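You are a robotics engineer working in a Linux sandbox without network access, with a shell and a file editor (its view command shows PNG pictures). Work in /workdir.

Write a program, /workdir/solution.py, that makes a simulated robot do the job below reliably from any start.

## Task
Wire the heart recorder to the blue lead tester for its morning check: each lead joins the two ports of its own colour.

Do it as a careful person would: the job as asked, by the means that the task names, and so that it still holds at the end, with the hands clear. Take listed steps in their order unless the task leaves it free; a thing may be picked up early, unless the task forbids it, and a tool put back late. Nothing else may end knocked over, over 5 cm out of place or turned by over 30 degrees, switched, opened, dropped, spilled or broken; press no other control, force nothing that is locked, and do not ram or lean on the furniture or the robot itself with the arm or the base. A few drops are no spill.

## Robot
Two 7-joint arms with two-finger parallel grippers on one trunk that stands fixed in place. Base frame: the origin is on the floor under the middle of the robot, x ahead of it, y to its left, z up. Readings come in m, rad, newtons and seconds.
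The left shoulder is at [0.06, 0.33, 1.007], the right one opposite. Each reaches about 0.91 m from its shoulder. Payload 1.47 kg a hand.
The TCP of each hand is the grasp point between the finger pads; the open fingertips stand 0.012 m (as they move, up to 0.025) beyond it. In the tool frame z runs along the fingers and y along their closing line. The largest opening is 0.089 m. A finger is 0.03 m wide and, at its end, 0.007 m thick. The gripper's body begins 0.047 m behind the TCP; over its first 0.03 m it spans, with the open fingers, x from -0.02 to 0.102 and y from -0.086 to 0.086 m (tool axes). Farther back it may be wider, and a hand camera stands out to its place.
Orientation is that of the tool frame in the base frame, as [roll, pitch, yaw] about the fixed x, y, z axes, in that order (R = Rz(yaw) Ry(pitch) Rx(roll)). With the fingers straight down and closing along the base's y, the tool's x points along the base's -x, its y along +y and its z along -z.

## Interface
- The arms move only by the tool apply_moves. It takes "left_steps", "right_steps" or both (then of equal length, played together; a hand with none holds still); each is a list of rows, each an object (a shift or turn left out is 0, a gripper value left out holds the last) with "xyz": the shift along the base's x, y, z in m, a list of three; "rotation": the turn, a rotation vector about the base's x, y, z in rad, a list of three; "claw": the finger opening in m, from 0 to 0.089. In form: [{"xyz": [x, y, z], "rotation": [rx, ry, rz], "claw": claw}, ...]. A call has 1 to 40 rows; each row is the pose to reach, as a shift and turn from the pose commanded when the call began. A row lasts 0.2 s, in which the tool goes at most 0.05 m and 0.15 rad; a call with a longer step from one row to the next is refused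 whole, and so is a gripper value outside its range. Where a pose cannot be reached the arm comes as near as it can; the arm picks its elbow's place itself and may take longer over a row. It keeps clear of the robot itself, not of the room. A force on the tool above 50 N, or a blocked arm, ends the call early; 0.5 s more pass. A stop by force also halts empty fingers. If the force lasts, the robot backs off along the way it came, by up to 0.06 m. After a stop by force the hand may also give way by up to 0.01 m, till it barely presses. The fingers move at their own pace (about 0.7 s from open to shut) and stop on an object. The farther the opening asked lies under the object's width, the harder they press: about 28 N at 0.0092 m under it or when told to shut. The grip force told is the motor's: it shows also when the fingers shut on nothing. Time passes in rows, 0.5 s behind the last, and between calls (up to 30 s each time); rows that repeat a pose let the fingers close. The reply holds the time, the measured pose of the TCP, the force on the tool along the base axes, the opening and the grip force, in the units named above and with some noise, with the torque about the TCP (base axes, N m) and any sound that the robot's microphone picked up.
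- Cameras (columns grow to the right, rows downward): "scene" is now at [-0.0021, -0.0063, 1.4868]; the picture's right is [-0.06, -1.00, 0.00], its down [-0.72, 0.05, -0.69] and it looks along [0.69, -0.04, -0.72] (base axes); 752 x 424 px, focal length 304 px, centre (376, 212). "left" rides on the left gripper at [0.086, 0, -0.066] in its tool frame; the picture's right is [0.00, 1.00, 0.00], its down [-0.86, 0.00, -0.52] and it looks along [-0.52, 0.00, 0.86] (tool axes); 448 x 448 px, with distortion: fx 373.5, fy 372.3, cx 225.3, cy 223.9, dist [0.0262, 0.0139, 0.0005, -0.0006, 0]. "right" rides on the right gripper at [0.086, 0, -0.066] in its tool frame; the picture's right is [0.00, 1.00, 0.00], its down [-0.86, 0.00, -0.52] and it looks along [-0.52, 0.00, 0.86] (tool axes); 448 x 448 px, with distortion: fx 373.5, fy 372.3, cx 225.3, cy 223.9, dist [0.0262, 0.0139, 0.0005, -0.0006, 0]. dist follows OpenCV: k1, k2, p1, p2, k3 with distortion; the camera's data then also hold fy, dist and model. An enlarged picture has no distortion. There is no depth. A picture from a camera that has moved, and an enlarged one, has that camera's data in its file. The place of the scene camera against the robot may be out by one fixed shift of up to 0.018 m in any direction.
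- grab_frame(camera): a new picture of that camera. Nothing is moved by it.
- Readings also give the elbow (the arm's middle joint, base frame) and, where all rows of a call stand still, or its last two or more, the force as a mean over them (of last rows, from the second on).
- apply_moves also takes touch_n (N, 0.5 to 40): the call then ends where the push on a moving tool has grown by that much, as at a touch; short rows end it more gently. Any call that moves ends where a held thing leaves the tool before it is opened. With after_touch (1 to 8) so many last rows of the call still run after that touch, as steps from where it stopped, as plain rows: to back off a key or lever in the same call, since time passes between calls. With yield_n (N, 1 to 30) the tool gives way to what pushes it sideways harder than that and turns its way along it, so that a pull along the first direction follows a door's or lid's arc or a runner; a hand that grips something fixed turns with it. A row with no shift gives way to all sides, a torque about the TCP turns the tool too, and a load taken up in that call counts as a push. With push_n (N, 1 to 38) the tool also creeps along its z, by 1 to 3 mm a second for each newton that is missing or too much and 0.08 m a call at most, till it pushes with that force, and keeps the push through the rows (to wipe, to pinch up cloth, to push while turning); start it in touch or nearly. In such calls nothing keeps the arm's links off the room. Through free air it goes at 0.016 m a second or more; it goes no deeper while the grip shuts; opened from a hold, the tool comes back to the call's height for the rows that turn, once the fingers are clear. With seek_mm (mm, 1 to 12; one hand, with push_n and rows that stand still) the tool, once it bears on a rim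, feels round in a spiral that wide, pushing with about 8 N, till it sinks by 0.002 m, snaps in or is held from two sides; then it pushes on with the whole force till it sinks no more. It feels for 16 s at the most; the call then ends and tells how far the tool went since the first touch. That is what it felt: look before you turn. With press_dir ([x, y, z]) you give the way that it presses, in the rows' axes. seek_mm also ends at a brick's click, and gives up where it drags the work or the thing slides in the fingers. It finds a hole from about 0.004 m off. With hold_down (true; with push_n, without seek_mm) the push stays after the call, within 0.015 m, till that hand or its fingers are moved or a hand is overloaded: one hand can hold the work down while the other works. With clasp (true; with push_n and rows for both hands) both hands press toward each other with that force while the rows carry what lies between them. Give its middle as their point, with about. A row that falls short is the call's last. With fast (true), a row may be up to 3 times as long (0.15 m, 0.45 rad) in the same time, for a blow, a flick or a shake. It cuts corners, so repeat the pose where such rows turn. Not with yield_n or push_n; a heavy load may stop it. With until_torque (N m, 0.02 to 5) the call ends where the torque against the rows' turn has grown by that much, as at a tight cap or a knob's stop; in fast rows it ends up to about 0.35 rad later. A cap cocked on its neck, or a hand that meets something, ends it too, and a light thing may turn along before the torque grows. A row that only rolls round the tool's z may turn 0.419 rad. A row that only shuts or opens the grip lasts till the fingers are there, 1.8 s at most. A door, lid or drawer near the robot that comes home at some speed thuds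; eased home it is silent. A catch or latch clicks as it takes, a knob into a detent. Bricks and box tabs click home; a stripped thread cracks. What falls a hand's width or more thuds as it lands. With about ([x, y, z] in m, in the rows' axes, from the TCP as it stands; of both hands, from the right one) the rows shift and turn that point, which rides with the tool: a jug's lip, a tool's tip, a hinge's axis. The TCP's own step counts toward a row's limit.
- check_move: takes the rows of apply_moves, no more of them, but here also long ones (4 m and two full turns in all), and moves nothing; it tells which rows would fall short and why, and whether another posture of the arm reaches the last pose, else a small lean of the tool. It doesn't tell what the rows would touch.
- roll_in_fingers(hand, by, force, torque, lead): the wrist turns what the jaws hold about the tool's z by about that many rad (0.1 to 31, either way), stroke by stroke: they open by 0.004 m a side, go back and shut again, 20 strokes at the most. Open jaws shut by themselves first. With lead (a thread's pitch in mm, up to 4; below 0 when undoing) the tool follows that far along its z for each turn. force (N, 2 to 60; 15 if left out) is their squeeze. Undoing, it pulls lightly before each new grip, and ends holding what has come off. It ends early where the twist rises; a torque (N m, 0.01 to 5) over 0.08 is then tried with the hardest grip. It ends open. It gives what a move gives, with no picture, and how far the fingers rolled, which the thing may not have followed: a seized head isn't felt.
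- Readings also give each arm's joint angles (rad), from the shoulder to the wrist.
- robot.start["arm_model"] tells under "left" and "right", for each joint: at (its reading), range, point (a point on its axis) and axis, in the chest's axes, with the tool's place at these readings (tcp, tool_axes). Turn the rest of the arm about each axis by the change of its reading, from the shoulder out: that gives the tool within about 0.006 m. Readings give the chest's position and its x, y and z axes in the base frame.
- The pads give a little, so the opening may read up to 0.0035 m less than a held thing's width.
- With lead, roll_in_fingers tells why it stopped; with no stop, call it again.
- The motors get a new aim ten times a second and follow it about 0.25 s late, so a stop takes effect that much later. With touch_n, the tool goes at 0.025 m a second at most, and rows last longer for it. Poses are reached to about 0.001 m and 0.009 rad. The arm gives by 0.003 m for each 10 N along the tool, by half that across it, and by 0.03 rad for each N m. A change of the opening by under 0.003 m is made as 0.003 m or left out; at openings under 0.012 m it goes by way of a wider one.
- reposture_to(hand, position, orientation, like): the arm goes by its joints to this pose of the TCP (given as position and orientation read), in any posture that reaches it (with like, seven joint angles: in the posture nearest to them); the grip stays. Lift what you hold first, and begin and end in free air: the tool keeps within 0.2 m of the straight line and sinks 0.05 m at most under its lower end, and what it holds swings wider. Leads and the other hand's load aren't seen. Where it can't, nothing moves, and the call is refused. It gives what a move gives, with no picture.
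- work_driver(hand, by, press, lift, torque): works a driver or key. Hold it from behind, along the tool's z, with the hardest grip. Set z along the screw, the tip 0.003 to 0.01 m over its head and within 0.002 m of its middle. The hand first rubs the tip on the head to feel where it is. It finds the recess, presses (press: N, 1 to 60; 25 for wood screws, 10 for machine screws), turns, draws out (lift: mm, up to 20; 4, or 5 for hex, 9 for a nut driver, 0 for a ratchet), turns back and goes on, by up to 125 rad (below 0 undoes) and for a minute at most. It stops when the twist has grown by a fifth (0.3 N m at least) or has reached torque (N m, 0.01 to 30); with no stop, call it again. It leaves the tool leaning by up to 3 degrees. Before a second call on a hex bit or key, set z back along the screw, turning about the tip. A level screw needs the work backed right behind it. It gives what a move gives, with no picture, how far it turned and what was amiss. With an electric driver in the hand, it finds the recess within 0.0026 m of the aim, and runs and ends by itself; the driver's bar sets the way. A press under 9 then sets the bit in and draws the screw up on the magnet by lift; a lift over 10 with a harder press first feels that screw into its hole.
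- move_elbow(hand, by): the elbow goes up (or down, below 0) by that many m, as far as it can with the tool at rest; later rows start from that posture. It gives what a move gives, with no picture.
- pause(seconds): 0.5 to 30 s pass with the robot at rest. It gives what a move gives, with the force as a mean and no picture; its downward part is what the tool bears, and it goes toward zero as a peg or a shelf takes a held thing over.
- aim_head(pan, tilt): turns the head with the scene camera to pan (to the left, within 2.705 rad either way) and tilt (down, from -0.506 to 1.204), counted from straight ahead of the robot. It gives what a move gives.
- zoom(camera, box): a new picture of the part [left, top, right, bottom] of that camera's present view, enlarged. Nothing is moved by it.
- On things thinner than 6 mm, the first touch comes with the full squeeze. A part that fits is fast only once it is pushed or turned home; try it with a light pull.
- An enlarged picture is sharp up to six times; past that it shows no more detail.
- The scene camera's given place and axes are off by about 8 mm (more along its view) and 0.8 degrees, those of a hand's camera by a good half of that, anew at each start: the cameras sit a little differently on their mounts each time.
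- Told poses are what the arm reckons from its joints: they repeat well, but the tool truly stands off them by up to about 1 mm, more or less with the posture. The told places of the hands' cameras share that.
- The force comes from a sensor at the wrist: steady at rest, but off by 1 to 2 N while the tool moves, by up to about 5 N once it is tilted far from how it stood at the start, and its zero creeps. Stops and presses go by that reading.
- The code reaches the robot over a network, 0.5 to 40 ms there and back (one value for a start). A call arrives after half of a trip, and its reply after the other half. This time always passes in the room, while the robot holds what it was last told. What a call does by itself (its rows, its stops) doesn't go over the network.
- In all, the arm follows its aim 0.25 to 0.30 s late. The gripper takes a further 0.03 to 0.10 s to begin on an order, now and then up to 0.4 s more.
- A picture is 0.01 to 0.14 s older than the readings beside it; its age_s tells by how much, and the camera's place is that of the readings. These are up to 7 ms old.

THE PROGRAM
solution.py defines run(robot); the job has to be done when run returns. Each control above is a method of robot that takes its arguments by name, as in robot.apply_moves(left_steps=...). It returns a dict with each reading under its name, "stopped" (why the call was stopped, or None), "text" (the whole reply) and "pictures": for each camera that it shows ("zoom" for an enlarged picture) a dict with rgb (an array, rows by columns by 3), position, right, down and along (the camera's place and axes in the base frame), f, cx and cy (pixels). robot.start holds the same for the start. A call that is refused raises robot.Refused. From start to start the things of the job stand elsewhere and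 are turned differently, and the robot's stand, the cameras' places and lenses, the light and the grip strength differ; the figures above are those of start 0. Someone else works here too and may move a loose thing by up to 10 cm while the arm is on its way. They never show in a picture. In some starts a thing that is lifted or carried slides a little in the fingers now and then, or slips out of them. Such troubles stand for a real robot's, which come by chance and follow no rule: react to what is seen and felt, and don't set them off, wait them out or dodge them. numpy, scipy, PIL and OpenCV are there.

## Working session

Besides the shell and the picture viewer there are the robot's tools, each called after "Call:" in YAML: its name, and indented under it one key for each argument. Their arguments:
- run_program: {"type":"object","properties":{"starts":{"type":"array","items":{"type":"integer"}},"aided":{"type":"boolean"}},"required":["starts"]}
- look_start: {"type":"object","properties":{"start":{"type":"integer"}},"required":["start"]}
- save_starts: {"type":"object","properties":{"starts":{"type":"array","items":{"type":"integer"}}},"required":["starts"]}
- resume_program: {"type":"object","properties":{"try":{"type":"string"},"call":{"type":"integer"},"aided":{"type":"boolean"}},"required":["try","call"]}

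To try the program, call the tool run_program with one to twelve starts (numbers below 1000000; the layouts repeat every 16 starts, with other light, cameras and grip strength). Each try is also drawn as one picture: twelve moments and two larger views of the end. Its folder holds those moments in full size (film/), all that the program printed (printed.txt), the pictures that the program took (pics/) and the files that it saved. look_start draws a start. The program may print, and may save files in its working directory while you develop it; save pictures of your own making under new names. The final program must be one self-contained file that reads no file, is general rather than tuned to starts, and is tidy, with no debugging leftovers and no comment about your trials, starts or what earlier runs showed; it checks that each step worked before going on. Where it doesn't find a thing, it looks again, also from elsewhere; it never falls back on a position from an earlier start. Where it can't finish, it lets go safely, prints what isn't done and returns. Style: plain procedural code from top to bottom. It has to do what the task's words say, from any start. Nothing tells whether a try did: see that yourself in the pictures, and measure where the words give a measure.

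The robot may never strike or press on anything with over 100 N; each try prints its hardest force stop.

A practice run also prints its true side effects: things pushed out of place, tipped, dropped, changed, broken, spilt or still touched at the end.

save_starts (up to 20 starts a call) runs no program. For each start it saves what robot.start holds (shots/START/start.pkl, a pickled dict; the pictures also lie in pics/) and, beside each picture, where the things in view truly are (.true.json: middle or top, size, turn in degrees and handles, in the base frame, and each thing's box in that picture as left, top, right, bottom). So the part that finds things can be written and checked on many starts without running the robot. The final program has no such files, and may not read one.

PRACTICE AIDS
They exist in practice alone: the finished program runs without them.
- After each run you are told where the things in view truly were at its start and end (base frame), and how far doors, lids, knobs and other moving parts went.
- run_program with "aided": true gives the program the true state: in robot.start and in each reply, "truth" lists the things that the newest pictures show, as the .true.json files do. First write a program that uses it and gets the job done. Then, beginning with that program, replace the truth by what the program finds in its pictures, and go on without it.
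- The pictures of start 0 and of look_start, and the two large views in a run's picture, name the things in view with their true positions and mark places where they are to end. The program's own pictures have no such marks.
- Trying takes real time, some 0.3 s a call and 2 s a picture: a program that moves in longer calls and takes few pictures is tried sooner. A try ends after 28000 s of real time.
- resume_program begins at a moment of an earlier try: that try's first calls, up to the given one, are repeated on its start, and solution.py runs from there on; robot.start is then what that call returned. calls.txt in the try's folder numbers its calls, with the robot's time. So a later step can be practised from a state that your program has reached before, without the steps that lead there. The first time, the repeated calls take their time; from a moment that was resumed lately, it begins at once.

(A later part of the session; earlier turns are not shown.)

```bash
cd /workdir && cat src/10_head* src/20_motion* src/70_insert* src/80_run*
```

```text
"""Wire the heart recorder to the lead tester: each lead joins the two ports of its own colour.

The right hand does the work. It leans back so that its camera looks straight down on the plug
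that it holds. Lengths are in m, forces in N and angles in rad; `job` is a dict with the robot,
its last reply and what has been found so far.
"""
import itertools

import cv2
import numpy as np
from scipy.ndimage import median_filter
from scipy.optimize import least_squares
from scipy.spatial.transform import Rotation

UP = np.array([0.0, 0.0, 1.0])
COLOURS = ("red", "green", "black", "white")
# What tells each colour from its surroundings, as weights on the logarithms of red, green and blue.
TINTS = np.array([[2.5, -2.5, 0], [-2.5, 2.5, 0], [-1.2, -1.2, -1.2], [1.2, 1.2, 1.2]], np.float32).T

# The bench and the two devices. The bench's height is only where the search begins; it is measured.
USUAL_BENCH = 0.74
RECORDER_SIZE = np.array([0.24, 0.21, 0.085])
TESTER_SIZE = np.array([0.14, 0.186, 0.085])
PORT_HEIGHT = 0.042
PORT_PITCH = 0.042
DISC_RADIUS = 0.013

# A plug, measured along its axis from the middle of its body.
PLUG_RADIUS = 0.006
PLUG_WIDTHS = (0.0110, 0.0137)
PIN_TIP = 0.028
# Patches that its colour fills and leaves bare from above: rear, front, right and left edge in mm.
PLUG_FILLS = ((-14, 14, 2, 6), (-14, 14, -6, -2), (9, 14, -5, 5), (-14, -9, -5, 5), (-30, -14, -2, 2))
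PLUG_LEAVES = ((-14, 14, 6, 10), (-14, 14, -10, -6), (14, 20, 2.5, 7), (14, 20, -7, -2.5),
               (-22, -14, 4, 8), (-22, -14, -8, -4), (29, 35, -3, 3))

# The cable: a lead's longest span, the span that leaves it slack, and the patches for a stretch of it.
CABLE_RADIUS = 0.002
LEAD_LENGTH = 0.45
SLACK_SPAN = 0.33
CABLE_FILLS = ((-14, 0, -1.2, 1.2), (0, 14, -1.2, 1.2))
CABLE_LEAVES = ((-14, 14, 3.5, 6.5), (-14, 14, -6.5, -3.5))

# The push on a plug, one that doesn't shove the light tester along, and the twist under which a tight pin still goes in.
PUSH = 11.5
LIGHT_PUSH = 8.5
TWIST = np.radians(18)
# How far the pin may go on once it is held by its port, and how far aside, before the device must have given way.
MOST_DEPTH = 0.011
MOST_DRIFT = 0.0045
# How far the hand may roll about the pin with its camera still above the device.
MOST_ROLL = np.radians(48)
# A pull on a lead that shows it is tight, well under what would drag a device.
TAUT = 5

# The hand. It leans more or less than usual only to reach what lies close to a device.
LEAN = np.radians(40)
LOW_LEAN = np.radians(60)
STEEP_LEAN = np.radians(10)
WIDE_OPEN = 0.089
EMPTY_GAP = 0.001
WRIST_BACK = 0.28
# How far the arm may pass its right bound for a moment, still well short of the wall.
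OVERSHOOT = 0.045
# Heights of the TCP over the bench that clear the devices, going straight and swinging, and its height over a grasp.
SAFE_HEIGHT = 0.13
SWING_HEIGHT = 0.19
HOVER = 0.105
# Turns of the hand against what it takes: those that hold a plug squarely, and all of them.
SQUARE_TWISTS = np.radians(np.arange(-24, 25, 8))
TWISTS = np.radians(np.arange(-40, 41, 8))
# The fingers' lowest corner in tool axes, how far that is below the TCP, and how far a held plug's middle is ahead of each.
FINGER_CORNER = np.array([-0.015, 0, 0.0249])
FINGER_DROP = 0.0287
PINCH_BACK = 0.0066
BODY_AHEAD = 0.011
FINGERTIP = np.array([0.0150, 0, 0.0239])
# The force that grows on a blocked hand for each m that it is told to go: ahead, to the left and up.
STIFFNESS = np.array([[2400, 400, -800], [200, 1100, -100], [-700, -200, 1400]])
# Its cross-sections: place along the tool's z, lowest x and half of the width with shut fingers.
HAND_SECTIONS = np.array([(-0.125, -0.057, 0.053), (-0.086, -0.057, 0.053), (-0.080, -0.020, 0.053), (-0.043, -0.020, 0.053),
                          (-0.035, -0.016, 0.031), (-0.021, -0.016, 0.018), (0.014, -0.016, 0.014), (0.025, -0.016, 0.007)])
# The underside of its camera's bracket.
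BRACKET = np.array(list(itertools.product(np.linspace(0.025, 0.102, 6), (-0.03, 0, 0.03), [-0.047])))

# Where the hand looks down from, counted from the bench between the two rows of ports.
NEAR_STATIONS = ((-0.21, 0.17, 0.25), (-0.21, -0.02, 0.25), (-0.21, -0.21, 0.25))
FAR_STATIONS = ((-0.27, 0.08, 0.22), (-0.27, -0.12, 0.22), (-0.15, 0.30, 0.25), (-0.12, 0.08, 0.22), (-0.12, -0.12, 0.22),
                (-0.15, -0.28, 0.25))


# ---------------------------------------------------------------- moving the arm

def level_axes(heading):
    """Columns: ahead along the heading, to its left, up."""
    return Rotation.from_euler("z", heading).as_matrix()


def leaning(heading, lean=LEAN):
    """Tool axes with the fingers pointing down and ahead, and the camera above their tips."""
    sin, cos = np.sin(lean), np.cos(lean)
    return level_axes(heading) @ np.array([[cos, 0, sin], [0, -1, 0], [sin, 0, -cos]])


def tool_pose(job):
    reply = job["reply"]
    return np.array(reply["right_position"]), Rotation.from_euler("xyz", reply["right_orientation"]).as_matrix()


def hand_heading(job):
    tool = tool_pose(job)[1]
    return np.arctan2(tool[0, 1], -tool[1, 1])


def felt_force(job):
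    return np.array(job["reply"].get("right_mean force", job["reply"]["right_force"]))


def hand_points(opening):
    """Points all through the lower part of the hand, in tool axes."""
    z = np.linspace(HAND_SECTIONS[0, 0], HAND_SECTIONS[-1, 0], 26)[:, None, None]
    lowest, half_width = (np.interp(z, HAND_SECTIONS[:, 0], HAND_SECTIONS[:, column]) for column in (1, 2))
    x = np.linspace(0, 1, 5)[:, None] * (0.016 - lowest) + lowest
    y = np.linspace(-1, 1, 13) * (half_width + opening / 2)
    return np.vstack([np.stack(np.broadcast_arrays(x, y, z), -1).reshape(-1, 3), BRACKET])


def joint_angles(job):
    return np.array(job["reply"]["right_joint angles"])


def arm_places(job, joints):
    """TCP, tool axes and elbow at these joint angles, and how far the elbow and its housing stay from their right bound."""
    model = job["robot"].start["arm_model"]["right"]
    turns = Rotation.from_rotvec(np.array(model["axis"]) * (joints - model["at"])[:, None]).as_matrix()
    axes, origin = np.array(job["reply"]["chest axes"]).T, np.array(job["reply"]["chest position"])
    for number, (point, turn) in enumerate(zip(np.array(model["point"]), turns)):
        if number == 3:
            elbow = origin + axes @ point
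            room = elbow[1] - max(0.06, 0.125 * axes[1] @ model["axis"][3]) - job["right bound"]
        origin = origin + axes @ (point - turn @ point)
        axes = axes @ turn
    return origin + axes @ model["tcp"], axes @ np.array(model["tool_axes"]).T, elbow, room


def pose_error(job, joints, position, axes):
    tcp, tool, _, _ = arm_places(job, joints)
    return np.r_[position - tcp, Rotation.from_matrix(axes @ tool.T).as_rotvec()]


def wrist_room(job, position, axes):
    return (position - WRIST_BACK * axes[:, 2])[1] - 0.06 - job["right bound"]


def best_posture(job, position, axes):
    """Joint angles for a pose, with the elbow tucked in and the forearm untwisted; None if out of reach.

    The second joint keeps its sign, so that the elbow never swings out on the way between two such postures.
    """
    def misfit(joints):
        tcp, tool, elbow, room = arm_places(job, joints)
        return np.r_[1000 * (tcp - position), 300 * Rotation.from_matrix(tool @ axes.T).as_rotvec(),
                     60 * min(0, room), 60 * max(0, elbow[1] + 0.16),
                     2 * (joints[1] * np.sin(joints[2]) + 0.2), 1.5 * joints[4], 10 * max(0, abs(joints[6]) - 2.7)]

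    if wrist_room(job, position, axes) < 0:
        return None
    low, high = np.array(job["robot"].start["arm_model"]["right"]["range"]).T
    bearing = np.arctan2(position[1] + 0.33, position[0] - 0.06)
    twist = (bearing - np.arctan2(axes[1, 0], axes[0, 0]) + np.pi) % (2 * np.pi) - np.pi
    low[1], low[3], low[4], high[4] = 0.1, 0.8, -1.3, 1.3
    seed = np.clip([bearing + 0.8, 0.5, -0.8, 2.0, 0, 0.3, twist], low + 0.05, high - 0.05)
    fit = least_squares(misfit, seed, bounds=(low + 0.02, high - 0.02), xtol=1e-4, ftol=1e-4, max_nfev=80)
    return fit.x if np.linalg.norm(fit.fun[:6]) < 1 and fit.cost < 6 and arm_places(job, fit.x)[3] > -OVERSHOOT else None


def follow(job, joints, position, axes):
    """Joint angles after a straight move to a pose, which turns the joints as little as it can.

    None if the arm would near the wall or a joint would whirl.
    """
    least = min(-OVERSHOOT, arm_places(job, joints)[3] - 0.002)
    for remaining in range(12, 0, -1):
        error = pose_error(job, joints, position, axes)
        slopes = np.array([error - pose_error(job, joints + change, position, axes) for change in 1e-4 * np.eye(7)]).T / 1e-4
        turns = np.linalg.pinv(slopes) @ error / remaining
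        joints = joints + turns
        if arm_places(job, joints)[3] < least or np.abs(turns).max() > 0.3:
            return None
    return joints if wrist_room(job, position, axes) > -OVERSHOOT else None


def off_wall(job, position, axes):
    """This place, or one a little to its left, that a straight move takes the hand to with the arm clear of the wall; or None."""
    places = (position + [0, left, 0] for left in (0, 0.04, 0.08, 0.12))
    return next((place for place in places if follow(job, joint_angles(job), place, axes) is not None), None)


def in_reach(job, position, heading, lean=LEAN):
    return best_posture(job, position, leaning(heading, lean)) is not None


def can_sink_to(job, position, heading, lean=LEAN):
    """Whether the hand can hover over a leaning pose and sink to it."""
    axes = leaning(heading, lean)
    joints = best_posture(job, position + HOVER * UP, axes)
    return joints is not None and in_reach(job, position, heading, lean) and follow(job, joints, position, axes) is not None


def play(job, rows, **options):
    """Move the right hand through these rows. Tells if nothing stopped it.

    It listens for a plug that snaps home, and for the other end of the lead in hand popping loose.
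    """
    job["reply"] = job["robot"].apply_moves(right_steps=rows, **options)
    job["snapped"] |= "snap" in job["reply"]["text"]
    for panel in job["panels"] if "heard: pop" in job["reply"]["text"] else []:
        if job["lead"] in panel["plugged"]:
            panel["plugged"][job["lead"]] = False
    return not job["reply"]["stopped"]


def nudge(job, shift, turn=(0, 0, 0), step=0.03, rest=0, claw=None, **options):
    """Shift and turn the tool along a straight line, in rows no longer than `step`."""
    count = int(np.clip(np.ceil(max(np.linalg.norm(shift) / step, np.linalg.norm(turn) / 0.12)), 1, 40 - rest))
    rows = []
    for part in np.minimum(np.arange(1, count + rest + 1) / count, 1):
        rows.append({"xyz": (part * np.array(shift)).tolist(), "rotation": (part * np.array(turn)).tolist()})
        if claw is not None:
            rows[-1]["claw"] = min(float(claw), WIDE_OPEN)
    return play(job, rows, **options)


def glide(job, position, axes, **options):
    """Go straight to a nearby pose. Tells if nothing stopped the hand."""
    here, tool = tool_pose(job)
    return nudge(job, position - here, Rotation.from_matrix(axes @ tool.T).as_rotvec(), **options)


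def set_claw(job, opening):
    nudge(job, (0, 0, 0), claw=opening)


def swing(job, position, axes, joints):
    """Go to a pose in free air by the joints. Tells if it went."""
    try:
        job["reply"] = job["robot"].reposture_to(
            hand="right", position=position.tolist(), like=joints.tolist(),
            orientation=Rotation.from_matrix(axes).as_euler("xyz").tolist())
    except job["robot"].Refused:
        return False
    return not job["reply"]["stopped"]


def swing_way(job, joints):
    """The places of the arm along a swing to these joint angles."""
    return [arm_places(job, angles) for angles in np.linspace(joint_angles(job), joints, 9)]


def tuck_elbow(job, position, axes):
    """Bring the arm back to its best posture, in swings so small that the TCP hardly leaves its place."""
    def misfit(joints, near):
        tcp, _, _, room = arm_places(job, joints)
        return np.r_[1000 * (tcp - position), 30 * min(0, room), joints - near]

    best = best_posture(job, position, axes)
    if best is None or np.abs(best - joint_angles(job)).max() < 0.15:
        return
    stray = max(np.linalg.norm(tcp - position) for tcp, _, _, _ in swing_way(job, best))
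    for near in np.linspace(joint_angles(job), best, int(np.sqrt(stray / 0.02)) + 2)[1:-1]:
        joints = least_squares(misfit, near, args=(near,)).x
        swing(job, position, arm_places(job, joints)[1], joints)
    swing(job, position, axes, best)


def waypoints(job, position, heading, length, lean=LEAN):
    """Evenly spaced leaning poses from here to there, the last of them included."""
    here, start = tool_pose(job)[0], hand_heading(job)
    count = int(np.ceil(max(np.linalg.norm(position - here), 0.2 * abs(heading - start), 0.001) / length))
    return [(here + part * (position - here), leaning(start + part * (heading - start), lean))
            for part in np.arange(1, count + 1) / count]


def tow(job, position, axes, slack):
    """Go straight to a nearby pose slowly, giving way at once if a lead pulls tight or snags. Tells if it got there."""
    before = tool_pose(job)[0]
    if glide(job, position, axes, touch_n=TAUT) and np.linalg.norm(felt_force(job) - slack) < TAUT + 2:
        tuck_elbow(job, position, axes)
        return True
    back = before - tool_pose(job)[0]
    nudge(job, back * min(1, 0.02 / (np.linalg.norm(back) + 1e-6)), touch_n=TAUT)
    return False


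def haul(job, position, heading):
    """Tow what is held to a leaning pose, going round where the arm would near the wall. Tells if it got there."""
    slack = felt_force(job)
    for _ in range(12):
        (goal, axes), *rest = waypoints(job, position, heading, 0.1)
        place = off_wall(job, goal, axes)
        if place is None or not tow(job, place, axes, slack):
            return False
        if not rest and np.allclose(place, position):
            return True
    return False


def rise(job):
    """Go up to where the hand can swing freely. Tells if no lead held it down."""
    slack, here = felt_force(job), tool_pose(job)[0]
    top = np.r_[here[:2], job["bench"] + SWING_HEIGHT]
    for goal, axes in waypoints(job, top, hand_heading(job), 0.1) if here[2] < top[2] - 0.005 else []:
        place = off_wall(job, goal, axes)
        if not tow(job, goal if place is None else place, axes, slack):
            return False
    return True


def hop(job, position, axes):
    """Swing the free hand to a pose. Where it would sag down to the devices, swing higher up and come straight down. Tells if it went."""
    joints = best_posture(job, position, axes)
    if joints is None:
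        return False
    if min((tcp + hand_points(WIDE_OPEN) @ tool.T)[:, 2].min() for tcp, tool, _, _ in swing_way(job, joints)) > job["bench"] + 0.095:
        return swing(job, position, axes, joints)
< truncated lines 326-413 >
...ft_for(job, panel, force + 0.5), rest=2)
    return pin_place(job, panel, colour)[0]


def ease_off(job, panel):
    nudge(job, shift_for(job, panel, 0, most=30), step=0.003, rest=2)


def can_twist(job, panel, colour, turn):
    """Whether the hand has room for this turn about the pin. One to the right swings the elbow toward the wall."""
    port, (position, tool) = port_place(panel, colour), tool_pose(job)
    about_pin = Rotation.from_rotvec(turn * level_axes(panel["heading"])[:, 0]).as_matrix()
    pose = port + about_pin @ (position - port), about_pin @ tool
    return (abs(job["roll"] + turn) < MOST_ROLL and room_beside(job, panel, *pose) > 0.002
            and (turn < 0 or follow(job, joint_angles(job), *pose) is not None))


def twist(job, panel, colour, force):
    """Twist the plug to and fro about its pin, pushing it on all the while."""
    right = next((turn for turn in np.linspace(TWIST, 0, 10) if can_twist(job, panel, colour, turn)), 0)
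    left = next((turn for turn in np.linspace(TWIST + (TWIST - right) / 3, 0, 10) if can_twist(job, panel, colour, -turn)), 0)
    ahead, shift = level_axes(panel["heading"])[:, 0], shift_for(job, panel, force)
    parts = np.minimum(np.arange(1, 41) / 38, 1)
    turns = np.where(parts < 0.5, right, left) * np.sin(2 * np.pi * parts) * np.minimum(1, 4 * np.sin(np.pi * parts))
    rows = [{"xyz": (min(1, 8 * part) * shift + 0.0012 * part * ahead).tolist(), "rotation": (turn * ahead).tolist()}
            for part, turn in zip(parts, turns)]
    drift = pin_place(job, panel, colour)[1] * port_axes(job, panel)[:, 1]
    play(job, rows, about=(port_place(panel, colour) + drift - tool_pose(job)[0]).tolist())


def work_in(job, panel, colour, force, limit, twists):
    """Push the pin on, twisting it where it sticks, till it passes a depth, drifts aside or snaps home. Gives the way it went."""
    start = pin_place(job, panel, colour)
    press(job, panel, colour, force, limit)
    for _ in range(twists):
        depth, left, _ = pin_place(job, panel, colour)
        if job["snapped"] or depth > limit or abs(left - start[1]) > MOST_DRIFT or not holds_plug(job):
            break
        twist(job, panel, colour, force)
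    return pin_place(job, panel, colour) - start


def face_port(job, panel, colour):
    """Bring the held plug in front of its port, and see exactly where that is. Tells if all is ready."""
    for _ in range(3):
        job["roll"] = roll_for(job, panel, colour)
        if not carry(job, pose_for_pin(job, panel, colour, before_port(job, 0.05))[0], panel["heading"]):
            return False
        view = take_view(job)
        if not track_panel(job, [view], panel) and colour in refit_panel(job, [view], panel, colour):
            break
    else:
        return False
    if job["roll"] and not tow(job, tool_pose(job)[0], port_axes(job, panel) @ leaning(0), felt_force(job)):
        return False
    if not move_pin(job, panel, colour, before_port(job, 0.03), step=0.005, touch_n=4):
        return False
    nudge(job, (0, 0, 0), rest=2)
    job["zero force"] = felt_force(job)
    return holds_plug(job) and colour in refit_panel(job, [take_view(job)], panel, colour)


def find_hole(job, panel, colour):
    """Feel the face beside the hole, then try spots till the pin sinks in at once. Gives the face's depth, or None.

    A pin that creeps deeper from spot to spot is only giving way in the fingers.
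    """
    beside = 0.0055 * outward(job, panel)
    if not move_pin(job, panel, colour, (-0.012, beside, 0), step=0.004, touch_n=3):
        return None
    if move_pin(job, panel, colour, (0.005, beside, 0), step=0.0015, touch_n=2.5):
        return None
    face = press(job, panel, colour, 3.5, 0.006)
    spots = [np.array([left, up + left % 0.003 / 2]) for left in np.arange(-2, 3) * 0.0015 for up in np.arange(-5, 6) * 0.0015]
    spots.sort(key=lambda spot: np.linalg.norm(spot / [1, 2.2]))
    deepest = face
    for spot in spots[:13]:
        nudge(job, -0.0045 * level_axes(panel["heading"])[:, 0])
        move_pin(job, panel, colour, np.r_[face - 0.003, job["aim"] + spot], rest=1)
        move_pin(job, panel, colour, np.r_[face + 0.001, job["aim"] + spot], step=0.002, rest=2)
        depth = press(job, panel, colour, 4, face + 0.003)
        if depth > deepest + 0.0014:
            return face
        deepest = max(deepest, depth)
        if deepest > face + 0.0014 or not holds_plug(job):
            break
    return None


def push_home(job, panel, colour):
    """With the open fingers round a plug that its port already holds: work it on till it snaps home, seat it and let go.

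    Where it doesn't snap, the next push on this device is lighter if that gave way, and else harder.
    """
    job["zero force"] = felt_force(job)
    set_claw(job, 0)
    nudge(job, (0, 0, 0), rest=2)
    if holds_plug(job):
        on, aside, _ = work_in(job, panel, colour, panel["push"], pin_place(job, panel, colour)[0] + MOST_DEPTH, 14)
        if job["snapped"]:
            twist(job, panel, colour, min(panel["push"], PUSH - 2))
        else:
            panel["push"] += -1 if on > MOST_DEPTH or abs(aside) > MOST_DRIFT else 1.5
        ease_off(job, panel)
    panel["plugged"][colour] = job["snapped"]
    let_go(job)


def plug_in(job, panel, colour):
    """Put the held plug into its port. Tells if it went in; where it doesn't, back off with it.

    Once the port holds it, the hand takes it anew, deeper and farther back, so that the fingers stay clear of the face.
    """
    if not face_port(job, panel, colour):
        return False
    job["snapped"] = False
    face = find_hole(job, panel, colour)
    hole = pin_place(job, panel, colour)[1:]
    if (face is None or np.linalg.norm(work_in(job, panel, colour, PUSH, face + 0.006, 3)[1:]) > 0.0035
            or pin_place(job, panel, colour)[0] < face + 0.0045):
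        nudge(job, -0.016 * level_axes(panel["heading"])[:, 0], step=0.004)
        move_pin(job, panel, colour, before_port(job, 0.03), touch_n=TAUT)
        return False
    job["aim"] += np.clip(hole - job["aim"], -0.002, 0.002) / 3
    back = min(0.002 - pin_place(job, panel, colour)[0], -0.004)
    ease_off(job, panel)
    set_claw(job, 2 * PLUG_RADIUS + 0.007)
    nudge(job, port_axes(job, panel) @ [back, 0, -0.009], rest=2)
    push_home(job, panel, colour)
    return True


def reseat(job, panel, colour):
    """Take a plug that stands in its port but isn't home, and push it on."""
    job["tried"].append(port_place(panel, colour))
    job["hang"], job["snapped"] = FINGER_DROP - PLUG_RADIUS, False
    job["roll"] = roll_for(job, panel, colour)
    set_claw(job, 2 * PLUG_RADIUS + 0.007)
    if travel(job, pose_for_pin(job, panel, colour, before_port(job, 0.05))[0] + 0.04 * UP, panel["heading"]):
        refit_panel(job, [take_view(job)], panel)
        way = ((-0.005, 0, 0.03), np.r_[0.002, job["aim"] - [0, 0.009]])
        if all(move_pin(job, panel, colour, pin, step=0.005, rest=2, touch_n=4) for pin in way):
            push_home(job, panel, colour)
        else:
            let_go(job)


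# ---------------------------------------------------------------- the job

def end_name(job, plug):
    return plug["colour"], panel_for(job, plug)["name"]


def hindrance(job, plug, other):
    """How much harder the other plug is to take once this one is in its port, with its cable hanging inward from there."""
    panel = panel_for(job, plug)
    if other["colour"] == plug["colour"] or panel_for(job, other) is not panel:
        return 0
    before = min(grasp["cost"] for grasp in square_grasps(job, other))
    panel["plugged"][plug["colour"]] = True
    after = min(grasp["cost"] for grasp in square_grasps(job, other))
    del panel["plugged"][plug["colour"]]
    beyond = outward(job, panel) * (other["middle"] - port_place(panel, plug["colour"]))[1]
    return min(after - before, 20) + 10 * np.clip((0.06 - beyond) / 0.04, 0, 1)


def burden(plug):
    """Up to 1, how surely another cable lies across this plug or close behind it, and would ride along to the port.

    Black counts more, since the colours beside it bleed into it.
    """
    body = {span: (plug["middle"] - span * level_axes(plug["heading"])[:, 0], plug["heading"]) for span in np.arange(-2, 5) * 0.005}
    loads = []
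    for span, (point, heading) in {**body, **trace_cable(plug["bench"], plug)}.items():
        along, beside, _ = level_axes(heading).T
        shares = colours_on(plug["bench"], grid(point, steps(along, 0.002, 0.001), steps(beside, 0.001, 0.001))).min(1)
        others = np.delete((shares - shares.min(1, keepdims=True)) * [1, 1, 3, 1], COLOURS.index(plug["colour"]), axis=1)
        loads.append(np.clip((others.max() - 0.45) / 0.15, 0, 1) * np.clip((0.13 - span) / 0.07, 0, 1))
    return max(loads)


def next_plug(job):
    """The plug to see to next, and whether it is only to be laid somewhere better.

    One device is wired before the other, since moving one end of a lead shifts its loose end, and inner ports before
    outer ones. Those plugs go first that can't be taken squarely where they lie, might fall off the bench, hinder the
    others least, lie on top and clear of cables, and gave no trouble before.
    """
    choices = []
    for plug in job["plugs"]:
        panel, grasp = panel_for(job, plug), best_grasp(job, square_grasps(job, plug))
        port, side = port_place(panel, plug["colour"]), outward(job, panel)
        cost = 3 * job["goes"].count(end_name(job, plug)) + 6 * tries_at(job, plug["middle"]) + 15 * tries_at(job, port)
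        cost += 40 * max(0, 0.45 - plug["score"]) - 40 * (panel is job["device"]) - 20 * plug["middle"][0]
        cost += 40 * side * (port - panel["middle"])[1] - 15 * np.clip((job["edge"] + 0.04 - plug["middle"][0]) / 0.02, 0, 1)
        cost -= 25 * abs(roll_for(job, panel, plug["colour"]))
        if grasp is None:
            choices.append((cost - 15, plug, False))
            continue
        harms = [hindrance(job, plug, other) for other in job["plugs"]]
        cost += min(grasp["clutter"], 10) / 2 + sum(harms)
        other = job["plugs"][np.argmax(harms)]
        if max(harms) > 6 and side * (port_place(panel, other["colour"]) - port)[1] > 0 and job["goes"].count(end_name(job, other)) < 3:
            choices.append((cost, other, True))
        else:
            choices.append((cost + sum(harms), plug, False))
    return min(choices, key=lambda choice: choice[0] + 28 * burden(choice[1]))[1:]


def move_end(job, benches, plug, grasps, aside):
    """Take an end of a lead by the best of these grasps. Plug it in if the hold is firm, or else lay it somewhere better."""
    panel, grasp = panel_for(job, plug), best_grasp(job, grasps)
    if grasp is None:
        job["tried"].append(plug["middle"])
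        return
    job["lead"] = plug["colour"]
    hold = take_hold(job, grasp)
    if hold == "firm" and not aside:
        if plug_in(job, panel, plug["colour"]):
            return
        job["tried"].append(port_place(panel, plug["colour"]))
    job["tried"].append(grasp["pinch"])
    if hold is None:
        let_go(job)
    elif grasp["span"] > 0.092:
        draw_along(job, plug, grasp)
    else:
        lay_down(job, benches, plug, grasp)


def see_to_plug(job, benches, seen, aside):
    """One go at a plug: look at it closely and take it by its body, or else by its cable."""
    job["device"] = panel_for(job, seen)
    job["goes"].append(end_name(job, seen))
    plug = look_closely(job, seen)
    if plug is not None:
        move_end(job, benches, plug, all_grasps(job, plug) + cable_grasps(job, [plug["bench"]] + benches, plug), aside)
    elif tries_at(job, seen["middle"]) % 2:
        move_end(job, benches, seen, cable_grasps(job, benches, seen), aside)
    if plug is None:
        job["tried"].append(seen["middle"])


def draw_into_view(job, benches, colour):
    """Take a lead whose plug doesn't show by the farthest stretch of its cable, and draw that into the open."""
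    stretches, root = [stretch for bench in benches for stretch in find_stretches(bench, colour)], lead_root(job, colour)
    if stretches:
        end = max(stretches, key=lambda stretch: np.linalg.norm(stretch["middle"] - root))
        heading = end["heading"] + np.pi * ((end["middle"] - root) @ level_axes(end["heading"])[:, 0] < 0)
        plug = dict(end, middle=end["middle"] + 0.03 * level_axes(heading)[:, 0], heading=heading)
        move_end(job, benches, plug, cable_grasps(job, benches, plug), True)


def wire_leads(job):
    """Look, see to one plug and look again, till every port shows its plug and each has snapped home."""
    for turn in range(40):
        benches = survey(job, NEAR_STATIONS)
        views = [bench["view"] for bench in benches]
        for panel in job["panels"]:
            panel["plugged"] = {colour: home for colour, home in panel["plugged"].items() if sits_in_port(job, views, panel, colour)}
        unseated = [(panel, colour) for panel in job["panels"] for colour, home in panel["plugged"].items()
                    if not home and tries_at(job, port_place(panel, colour), 0.02) < 5]
        if unseated:
            reseat(job, *unseated[0])
            continue
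        colours = [colour for colour in COLOURS if open_panels(job, colour)]
        if not colours:
            return
        job["plugs"] = loose_plugs(job, benches)
        if len(job["plugs"]) < sum(len(open_panels(job, colour)) for colour in colours):
            benches += survey(job, FAR_STATIONS)
            job["plugs"] = loose_plugs(job, benches)
        if job["plugs"]:
            see_to_plug(job, benches, *next_plug(job))
        else:
            draw_into_view(job, benches, colours[turn % len(colours)])


def report(job):
    left_over = [f"the {colour} lead isn't {'snapped home ' * (colour in panel['plugged'])}in the {panel['name']}"
                 for panel in job["panels"] for colour in COLOURS if not panel["plugged"].get(colour)]
    print("Not done: " + "; ".join(left_over) + "." if left_over else "Done: each lead joins the two ports of its colour.")


def run(robot):
    job = {"robot": robot, "reply": robot.start, "right bound": -0.40, "mount": np.zeros(6), "bench": USUAL_BENCH,
           "hang": FINGER_DROP - PLUG_RADIUS, "aim": np.zeros(2), "plugs": [], "tried": [], "goes": [], "device": None,
           "lead": None, "snapped": False}
    ready_arms(job)
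    if not (find_panels(job) or find_panels(job)):
        print("Not done: the two rows of ports weren't found, and no lead is plugged in.")
        return
    benches = survey(job, NEAR_STATIONS)
    if not feel_bench(job, benches):
        print("Not done: the bench wasn't felt where it was seen, and no lead is plugged in.")
        return
    job["edge"] = front_edge(job, benches)
    try:
        wire_leads(job)
    except (robot.Refused, RuntimeError) as trouble:
        print(f"Stopped early: {trouble}.")
        set_claw(job, held_width(job) + 0.01)
    report(job)
```

```bash
cd /workdir && sed -n 234,262p src/20_motion.py; sed -n 1,62p src/70_insert.py
```

```text
        return False
    if min((tcp + hand_points(WIDE_OPEN) @ tool.T)[:, 2].min() for tcp, tool, _, _ in swing_way(job, joints)) > job["bench"] + 0.095:
        return swing(job, position, axes, joints)
    high = np.r_[position[:2], max(position[2], job["bench"] + SWING_HEIGHT)]
    joints = follow(job, joints, high, axes)
    return joints is not None and rise(job) and swing(job, high, axes, joints) and glide(job, position, axes, touch_n=4)


def travel(job, position, heading, lean=LEAN):
    """Go to a leaning pose with a free hand, in hops that keep near the straight line. Tells if it got there."""
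    went = in_reach(job, position, heading, lean)
    for pose in waypoints(job, position, heading, 0.2, lean) if went else []:
        went = hop(job, *pose)
        if not went and job["reply"]["stopped"]:
            break
    return went


def ready_arms(job):
    """Park the left arm. Turn the right shoulder over into its working posture, far from the wall on the right."""
    shift = np.array([0.33, 0.38, 1.12]) - job["reply"]["left_position"]
    count = int(np.linalg.norm(shift) / 0.04) + 1
    job["reply"] = job["robot"].apply_moves(
        left_steps=[{"xyz": (shift * row / count).tolist()} for row in range(1, count + 1)])
    pose = np.array([0.50, 0.08, 1.02]), leaning(0)
    joints = best_posture(job, *pose)
    if joint_angles(job)[1] < 0:
        swing(job, *pose, np.r_[joints[0] - np.pi, -joints[1], joints[2] + np.pi, joints[3:]])
    swing(job, *pose, joints)


# ---------------------------------------------------------------- plugging in

def port_axes(job, panel):
    """Columns: into the port, to the left and up, as the hand has them when it is rolled about the pin."""
    return level_axes(panel["heading"]) @ Rotation.from_euler("x", job["roll"]).as_matrix()


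def pin_place(job, panel, colour):
    """The tip of the held pin from the middle of a port, in those axes."""
    tcp = (tool_pose(job)[0] - port_place(panel, colour)) @ port_axes(job, panel)
    return tcp + [BODY_AHEAD + PIN_TIP, 0, -job["hang"]]


def pose_for_pin(job, panel, colour, pin):
    axes = port_axes(job, panel)
    return port_place(panel, colour) + axes @ (np.array(pin) - [BODY_AHEAD + PIN_TIP, 0, -job["hang"]]), axes @ leaning(0)


def move_pin(job, panel, colour, pin, **options):
    return glide(job, *pose_for_pin(job, panel, colour, pin), **options)


def before_port(job, distance):
    """A place of the pin on the way to its port. A rolled hand comes in from the free side."""
    return -distance, -0.7 * distance * job["roll"], 0


def room_beside(job, panel, position, axes):
    """How far the hand stays from the other device at this pose."""
    other = next(other for other in job["panels"] if other is not panel)
    return distance_to(device_box(other), position + hand_points(2 * PLUG_RADIUS) @ axes.T)


def roll_for(job, panel, colour):
    """How far the hand has to roll about the pin, away from the other device, to pass that on the way to this port."""
    for roll in -outward(job, panel) * np.radians([0, 10, 20, 30, 38]):
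        rolled = dict(job, roll=roll)
        pins = (before_port(rolled, 0.04), (-0.012, 0, 0), (0.002, 0, -0.009))
        if min(room_beside(job, panel, *pose_for_pin(rolled, panel, colour, pin)) for pin in pins) > 0.015:
            break
    return roll


def push_felt(job, panel):
    return (job["zero force"] - felt_force(job)) @ level_axes(panel["heading"])[:, 0]


def shift_for(job, panel, force, most=4):
    """The shift that brings the pin's push up to `most` N nearer to this force, and frees it of side loads."""
    axes = port_axes(job, panel)
    aside = (felt_force(job) - job["zero force"]) @ axes[:, 1:]
    return axes @ np.linalg.solve(STIFFNESS, np.r_[np.clip(force - push_felt(job, panel), -most, most), 0.7 * aside])


def press(job, panel, colour, force, limit):
    """Creep on till the pin pushes with this force, passes a depth or snaps home. Gives the depth reached."""
    for _ in range(10):
        if push_felt(job, panel) > force - 0.8 or pin_place(job, panel, colour)[0] > limit or job["snapped"] or not holds_plug(job):
            break
        nudge(job, shift_for(job, panel, force + 0.5), rest=2)
```

```bash
cd /workdir && cat dev/x21.py; cat dev/tail.py; cat dev/sum.py; wc -l runs/039_start60/log.txt
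```

```text
def experiment(job):
    global work_in
    real=work_in; cut=[]
    def short(job,panel,colour,force,limit,twists):
        if twists>3 and colour=='white' and not cut:
            cut.append(1); twists=0; force=6
            r=real(job,panel,colour,force,limit,twists); panel['push']-=1.5; return r
        return real(job,panel,colour,force,limit,twists)
    work_in=short
    wire_leads(job); report(job)
    # pull the recorder's green plug till it pops, leave it, and let the loop mend it
    panel=job['panels'][0]; colour='green'; job['hang']=FINGER_DROP-PLUG_RADIUS; job['roll']=0; job['lead']=colour
    set_claw(job,0.019); travel(job,pose_for_pin(job,panel,colour,(-0.04,0,0))[0]+0.05*UP,panel['heading'])
    for pin in ((-0.005,0,0.03),(0.008,0,-0.009)): move_pin(job,panel,colour,pin,step=0.005,rest=2,touch_n=4)
    job['zero force']=felt_force(job); set_claw(job,0); nudge(job,(0,0,0),rest=2)
    for _ in range(30):
        nudge(job,-0.001*level_axes(panel['heading'])[:,0],rest=2); _w('pull',np.round(pin_place(job,panel,colour)*1000,1).tolist(),push_felt(job,panel),held_width(job))
        if not panel['plugged'][colour]: break
    ease_off(job,panel); let_go(job); take_view(job)
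    wire_leads(job)


# ---- development logging
import pickle as _pk, time as _tm, traceback as _tb
_LOG=open('log.txt','w'); _VIEWS=[]; _D=[0]; _N=[0]
def _f(v):
    if isinstance(v,dict): return '{'+', '.join('%s:%s'%(k,_f(x)) for k,x in v.items() if k in('colour','middle','heading','score','cost','clutter','opening','backwards','lean','radius','pinch','name','position'))+'}'
    if isinstance(v,np.ndarray): return str(np.round(v,4).tolist()) if v.size<8 else 'arr'
    if isinstance(v,(float,np.floating)): return '%.4f'%v
    if isinstance(v,(list,tuple)): return '['+', '.join(_f(x) for x in v)+']'
    return str(v)
def _w(*a):
    print('  '*_D[0]+' '.join(map(str,a)),file=_LOG); _LOG.flush()
def _wrap(name,args=True):
    fn=globals()[name]
    def g(job,*a,**k):
        _w('>',name,*[_f(x) for x in a if args],'#%d t=%.1f'%(_N[0],job['reply']['time_s'])); _D[0]+=1
        try: r=fn(job,*a,**k)
        finally: _D[0]-=1
        _w('<',name,_f(r) if name!='survey' else len(r))
        if name in('find_panels','feel_bench'): _w('  state',_f(job['mount']*1000),_f(job['bench']),_f(job.get('panels',[])))
        if name=='take_hold': _w('  hang',_f(job.get('hang')),'gap',held_width(job))
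        if name=='take_hold': _w('  joints',np.round(job['reply']['right_joint angles'],2).tolist())
        if name=='plug_in': _w('  aim',_f(job['aim']*1000),'joints',np.round(job['reply']['right_joint angles'],2).tolist())
        if name=='press': _w('  pin',np.round(pin_place(job,a[0],a[1])*1000,1).tolist(),'F',np.round((felt_force(job)-job['zero force'])@level_axes(a[0]['heading']),1).tolist())
        return r
    globals()[name]=g
def _wrap1(name):
    fn=globals()[name]
    def g(job,*a,**k):
        r=fn(job,*a,**k); _w('=',name,_f(r),*([_f(a[1])] if name in('refit_panel','track_panel') else []),*(['d=%.4f'%(r-job['bench'])] if name=='touch_down' and r else [])); return r
    globals()[name]=g
for _n in ('find_panels','survey','feel_bench','see_to_plug','draw_into_view','lay_down','face_port','find_hole','push_home','plug_in','put_down','let_go','reseat','draw_along'): _wrap(_n,False)
for _n in ('look_closely','take_hold','carry'): _wrap(_n)
for _n in ('loose_plugs','touch_down','refit_panel','next_plug','front_edge'): _wrap1(_n)
_press=press
def press(job,panel,colour,force,limit):
    job['_trace']=(panel,colour,[])
    r=_press(job,panel,colour,force,limit); tr=job.pop('_trace')[2]
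    _w('press %.1f lim %.1f ->'%(force,limit*1000),np.round(pin_place(job,panel,colour)*1000,1).tolist(),' '.join(tr)); return r
_twist=twist
def twist(job,panel,colour,force):
    _twist(job,panel,colour,force); _w('twist ->',np.round(pin_place(job,panel,colour)*1000,1).tolist(),np.round((felt_force(job)-job['zero force'])@level_axes(panel['heading']),1).tolist(),held_width(job),job['snapped'])
_ph=push_home
def push_home(job,panel,colour):
    _w('regrip [0]',np.round(pin_place(job,panel,colour)*1000,1).tolist(),'push',panel['push']); _ph(job,panel,colour)
    if not panel['plugged'][colour]: _w('!! NOSNAP',panel['name'],colour,'push now',panel['push'])
_sits=sits_in_port
def sits_in_port(job,views,panel,colour):
    r=_sits(job,views,panel,colour)
    if not r: _w('!! NOT IN PORT',panel['name'],colour)
    return r
_haul=haul
def haul(job,position,heading):
    job['_h']=[]; f=felt_force(job); r=_haul(job,position,heading); h=job.pop('_h')
    _w('haul' if r else '!! HAUL stopped',_f(position),_f(heading),'F0',np.round(f,1).tolist(),*h); return r
_rise=rise
def rise(job):
    job['_h']=[]; f=felt_force(job); r=_rise(job); h=job.pop('_h')
    _w('rise' if r else '!! RISE stopped','F0',np.round(f,1).tolist(),*h); return r
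_tuck=tuck_elbow
def tuck_elbow(job,*a):
    n=_N[0]; j=joint_angles(job); _tuck(job,*a)
    if _N[0]-n>1: _w('!! big tuck #%d'%n,_N[0]-n,_f(a[0]),j.round(2).tolist(),joint_angles(job).round(2).tolist())
_off=off_wall
def off_wall(job,*a):
    r=_off(job,*a)
    if r is None or not np.allclose(r,a[0]): _w('!! detour #%d'%_N[0],_f(a[0]),_f(r))
    return r
_glide=glide
def glide(job,*a,**k):
    r=_glide(job,*a,**k)
    if '_h' in job:
        j=np.array(job['reply']['right_joint angles']); b=_bp(job,*a)
        job['_h'].append('| %s ho%.3f dj%.2f F%s'%('' if r else 'STOP',arm_places(job,j)[3],np.abs(b-j).max() if b is not None else -1,np.round(felt_force(job),1).tolist()))
    return r
_nudge=nudge
def nudge(job,*a,**k):
    r=_nudge(job,*a,**k)
    if '_trace' in job:
        p,c,t=job['_trace']; t.append('%.1f:%.1f,%.1f,%.1f'%(pin_place(job,p,c)[0]*1000,*((felt_force(job)-job['zero force'])@level_axes(p['heading']))))
    return r
_track=track_panel
def track_panel(job,views,panel):
    b=panel['middle'].copy(); r=_track(job,views,panel)
    if r: _w('!! TRACK moved',_f(b),_f(panel))
    return r
_bp=best_posture
_hop=hop
def hop(job,*a):
    n=_N[0]; r=_hop(job,*a)
    if _N[0]-n>1: _w('!! high hop',_N[0]-n,r,_f(a[0]))
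    return r
class _R:
    def __init__(s,rb): s.rb=rb; s.start=rb.start; s.Refused=rb.Refused
    def __getattr__(s,n):
        fn=getattr(s.rb,n)
        def g(**k):
            _N[0]+=1
            try: r=fn(**k)
            except s.rb.Refused as e: _w('!! REFUSED',n,e); raise
            if n in('grab_frame','zoom'):
                _VIEWS.append((_N[0],{k2:v for k2,v in list(r['pictures'].values())[0].items() if k2!='rgb'},r.get('truth'),{k2:_JOB[0].get(k2) for k2 in()} )); _w('pic',_N[0])
                if r.get('truth'): _w('  TRUTH',[(t['name'],t['centre'],t.get('yaw'),t.get('tilt')) for t in r['truth'] if 'plug' in t['name'] or 'tester' in t['name'] or 'recorder' in t['name']])
            else:
                if 'right bound' in _JOB[0]:
                    ro=arm_places(_JOB[0],np.array(r['right_joint angles']))[3]
                    if ro<-0.035: _w('!! #%d ROOM %.3f'%(_N[0],ro),n,np.round(r['right_joint angles'],2).tolist())
                ex=[l for l in r['text'].split('\n') if any(w in l for w in('leant','out of reach','sound','heard','slid','left the','thud','click'))]
                if ex or (r['stopped'] and 'as was asked' not in r['stopped']): _w('!! #%d'%_N[0],n,r['right_position'],r['right_force'],r['right_finger_gap'],r['stopped'],ex)
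            return r
        return g
_JOB=[{}]; _T0=_tm.time()
_wl=wire_leads
def wire_leads(job):
    _JOB[0]=job
    try: return _wl(job)
    finally:
        _pk.dump({k:v for k,v in job.items() if k not in('robot','reply')},open('job.pkl','wb'))
        _w('END t=%.1f calls=%d real=%.0f cpu=%.0f'%(job['reply']['time_s'],_N[0],_tm.time()-_T0,_tm.process_time()))
_run=run
def run(robot):
    try: _run(_R(robot))
    except Exception: _w(_tb.format_exc()); raise
import sys,re,glob
# one line for each go at a plug
for d in sys.argv[1:]:
  for f in sorted(glob.glob('/workdir/runs/%s*/log.txt'%d),key=lambda f:(f.split('/')[-2][:3],int(f.split('start')[1].split('/')[0]))):
    print('==',f.split('/')[-2]); cur=None; probes=0; h='0'
    for l in open(f):
        s=l.strip()
        g=lambda k:(re.search(k+r':(\[[^\]]*\]|[^,}]*)',s) or [0,'?'])[1]
        if s.startswith('= next_plug'):
            cur=['%-5s'%g('colour'),'%.3f,%.3f'%tuple(eval(g('middle'))[:2]),'ASIDE' if s.endswith('True]') else '']; probes=0
        elif s.startswith('> see_to_plug') or s.startswith('> draw_into_view'):
            cur=cur or ['UNSEEN']; cur.append(s.split()[2]); h=None
        elif s.startswith('< survey') and s.split()[2] not in '3': print('     survey',s.split()[2])
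        elif s.startswith('< look_closely'): cur.append('nolook' if 'None' in s else 's'+g('score')[1:4]); h=g('heading')
        elif s.startswith('> take_hold'): cur.append(('h%d tw%.0f'%(float(h)*57.3,((float(g('heading'))-float(h))*57.3+180)%360-180) if h and h!='?' else '')+(' CABLE%s(%.3f,%.3f)'%('-LOW'*(float(g('lean'))>0.8),*eval(g('pinch'))[:2]) if float(g('radius'))<0.003 else '')+' c%.0f/%.0f'%(float(g('clutter')),float(g('cost'))))
        elif s.startswith('= touch_down') and cur is not None: cur.append('z'+('%.1f'%(1000*float(s.split('d=')[1])) if 'd=' in s else 'None'))
        elif s.startswith('< take_hold'): cur.append(s.split()[2])
        elif s.startswith('hang'): cur.append('g%.1f'%(1000*float(s.split()[3])))
        elif s.startswith('< face_port') and 'False' in s: cur.append('NOFACE')
        elif s.startswith('< carry') and 'False' in s: cur.append('NOCARRY')
        elif re.match(r'press (3.5|4.0)',s): probes+=1
        elif s.startswith('< find_hole'): cur.append('p%d f%s'%(probes-1,'None' if 'None' in s else '%.1f'%(1000*float(s.split()[2]))))
        elif re.match(r'press (1\d|8)',s): cur.append('>%s'%(s.split('[')[1].split(',')[0]))
        elif s.startswith('twist'): cur.append('~%s'%(s.split('[')[1].split(',')[0]))
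        elif s.startswith('regrip'): cur.append('R')
        elif 'heard: snap' in s and cur: cur.append('*')
        elif s.startswith('< push_home') and 'False' in s: cur.append('NOSNAP')
        elif s.startswith('< plug_in'): cur.append('OK' if 'True' in s else 'FAIL')
        elif s.startswith(('> lay_down','> draw_along')): cur.append('LAY')
        elif s.startswith('< draw_out'): cur.append('OUT'+s.split()[2])
        elif s.startswith('> carry') and cur and cur[-1]=='LAY': cur.append('(%.3f,%.3f h%d)'%(*eval(s[8:s.index(']')+1])[:2],57.3*float(s[s.index(']')+1:].split()[0])))
        elif s.startswith('< see_to_plug') or s.startswith('< draw_into_view'): print('  ',*cur); cur=None
        elif s.startswith('!!') or s.startswith('END') or 'Error' in s or s.startswith('Refused'): print('    ',s[:260])
    if cur: print('  ',*cur,'...')
315 runs/039_start60/log.txt
```

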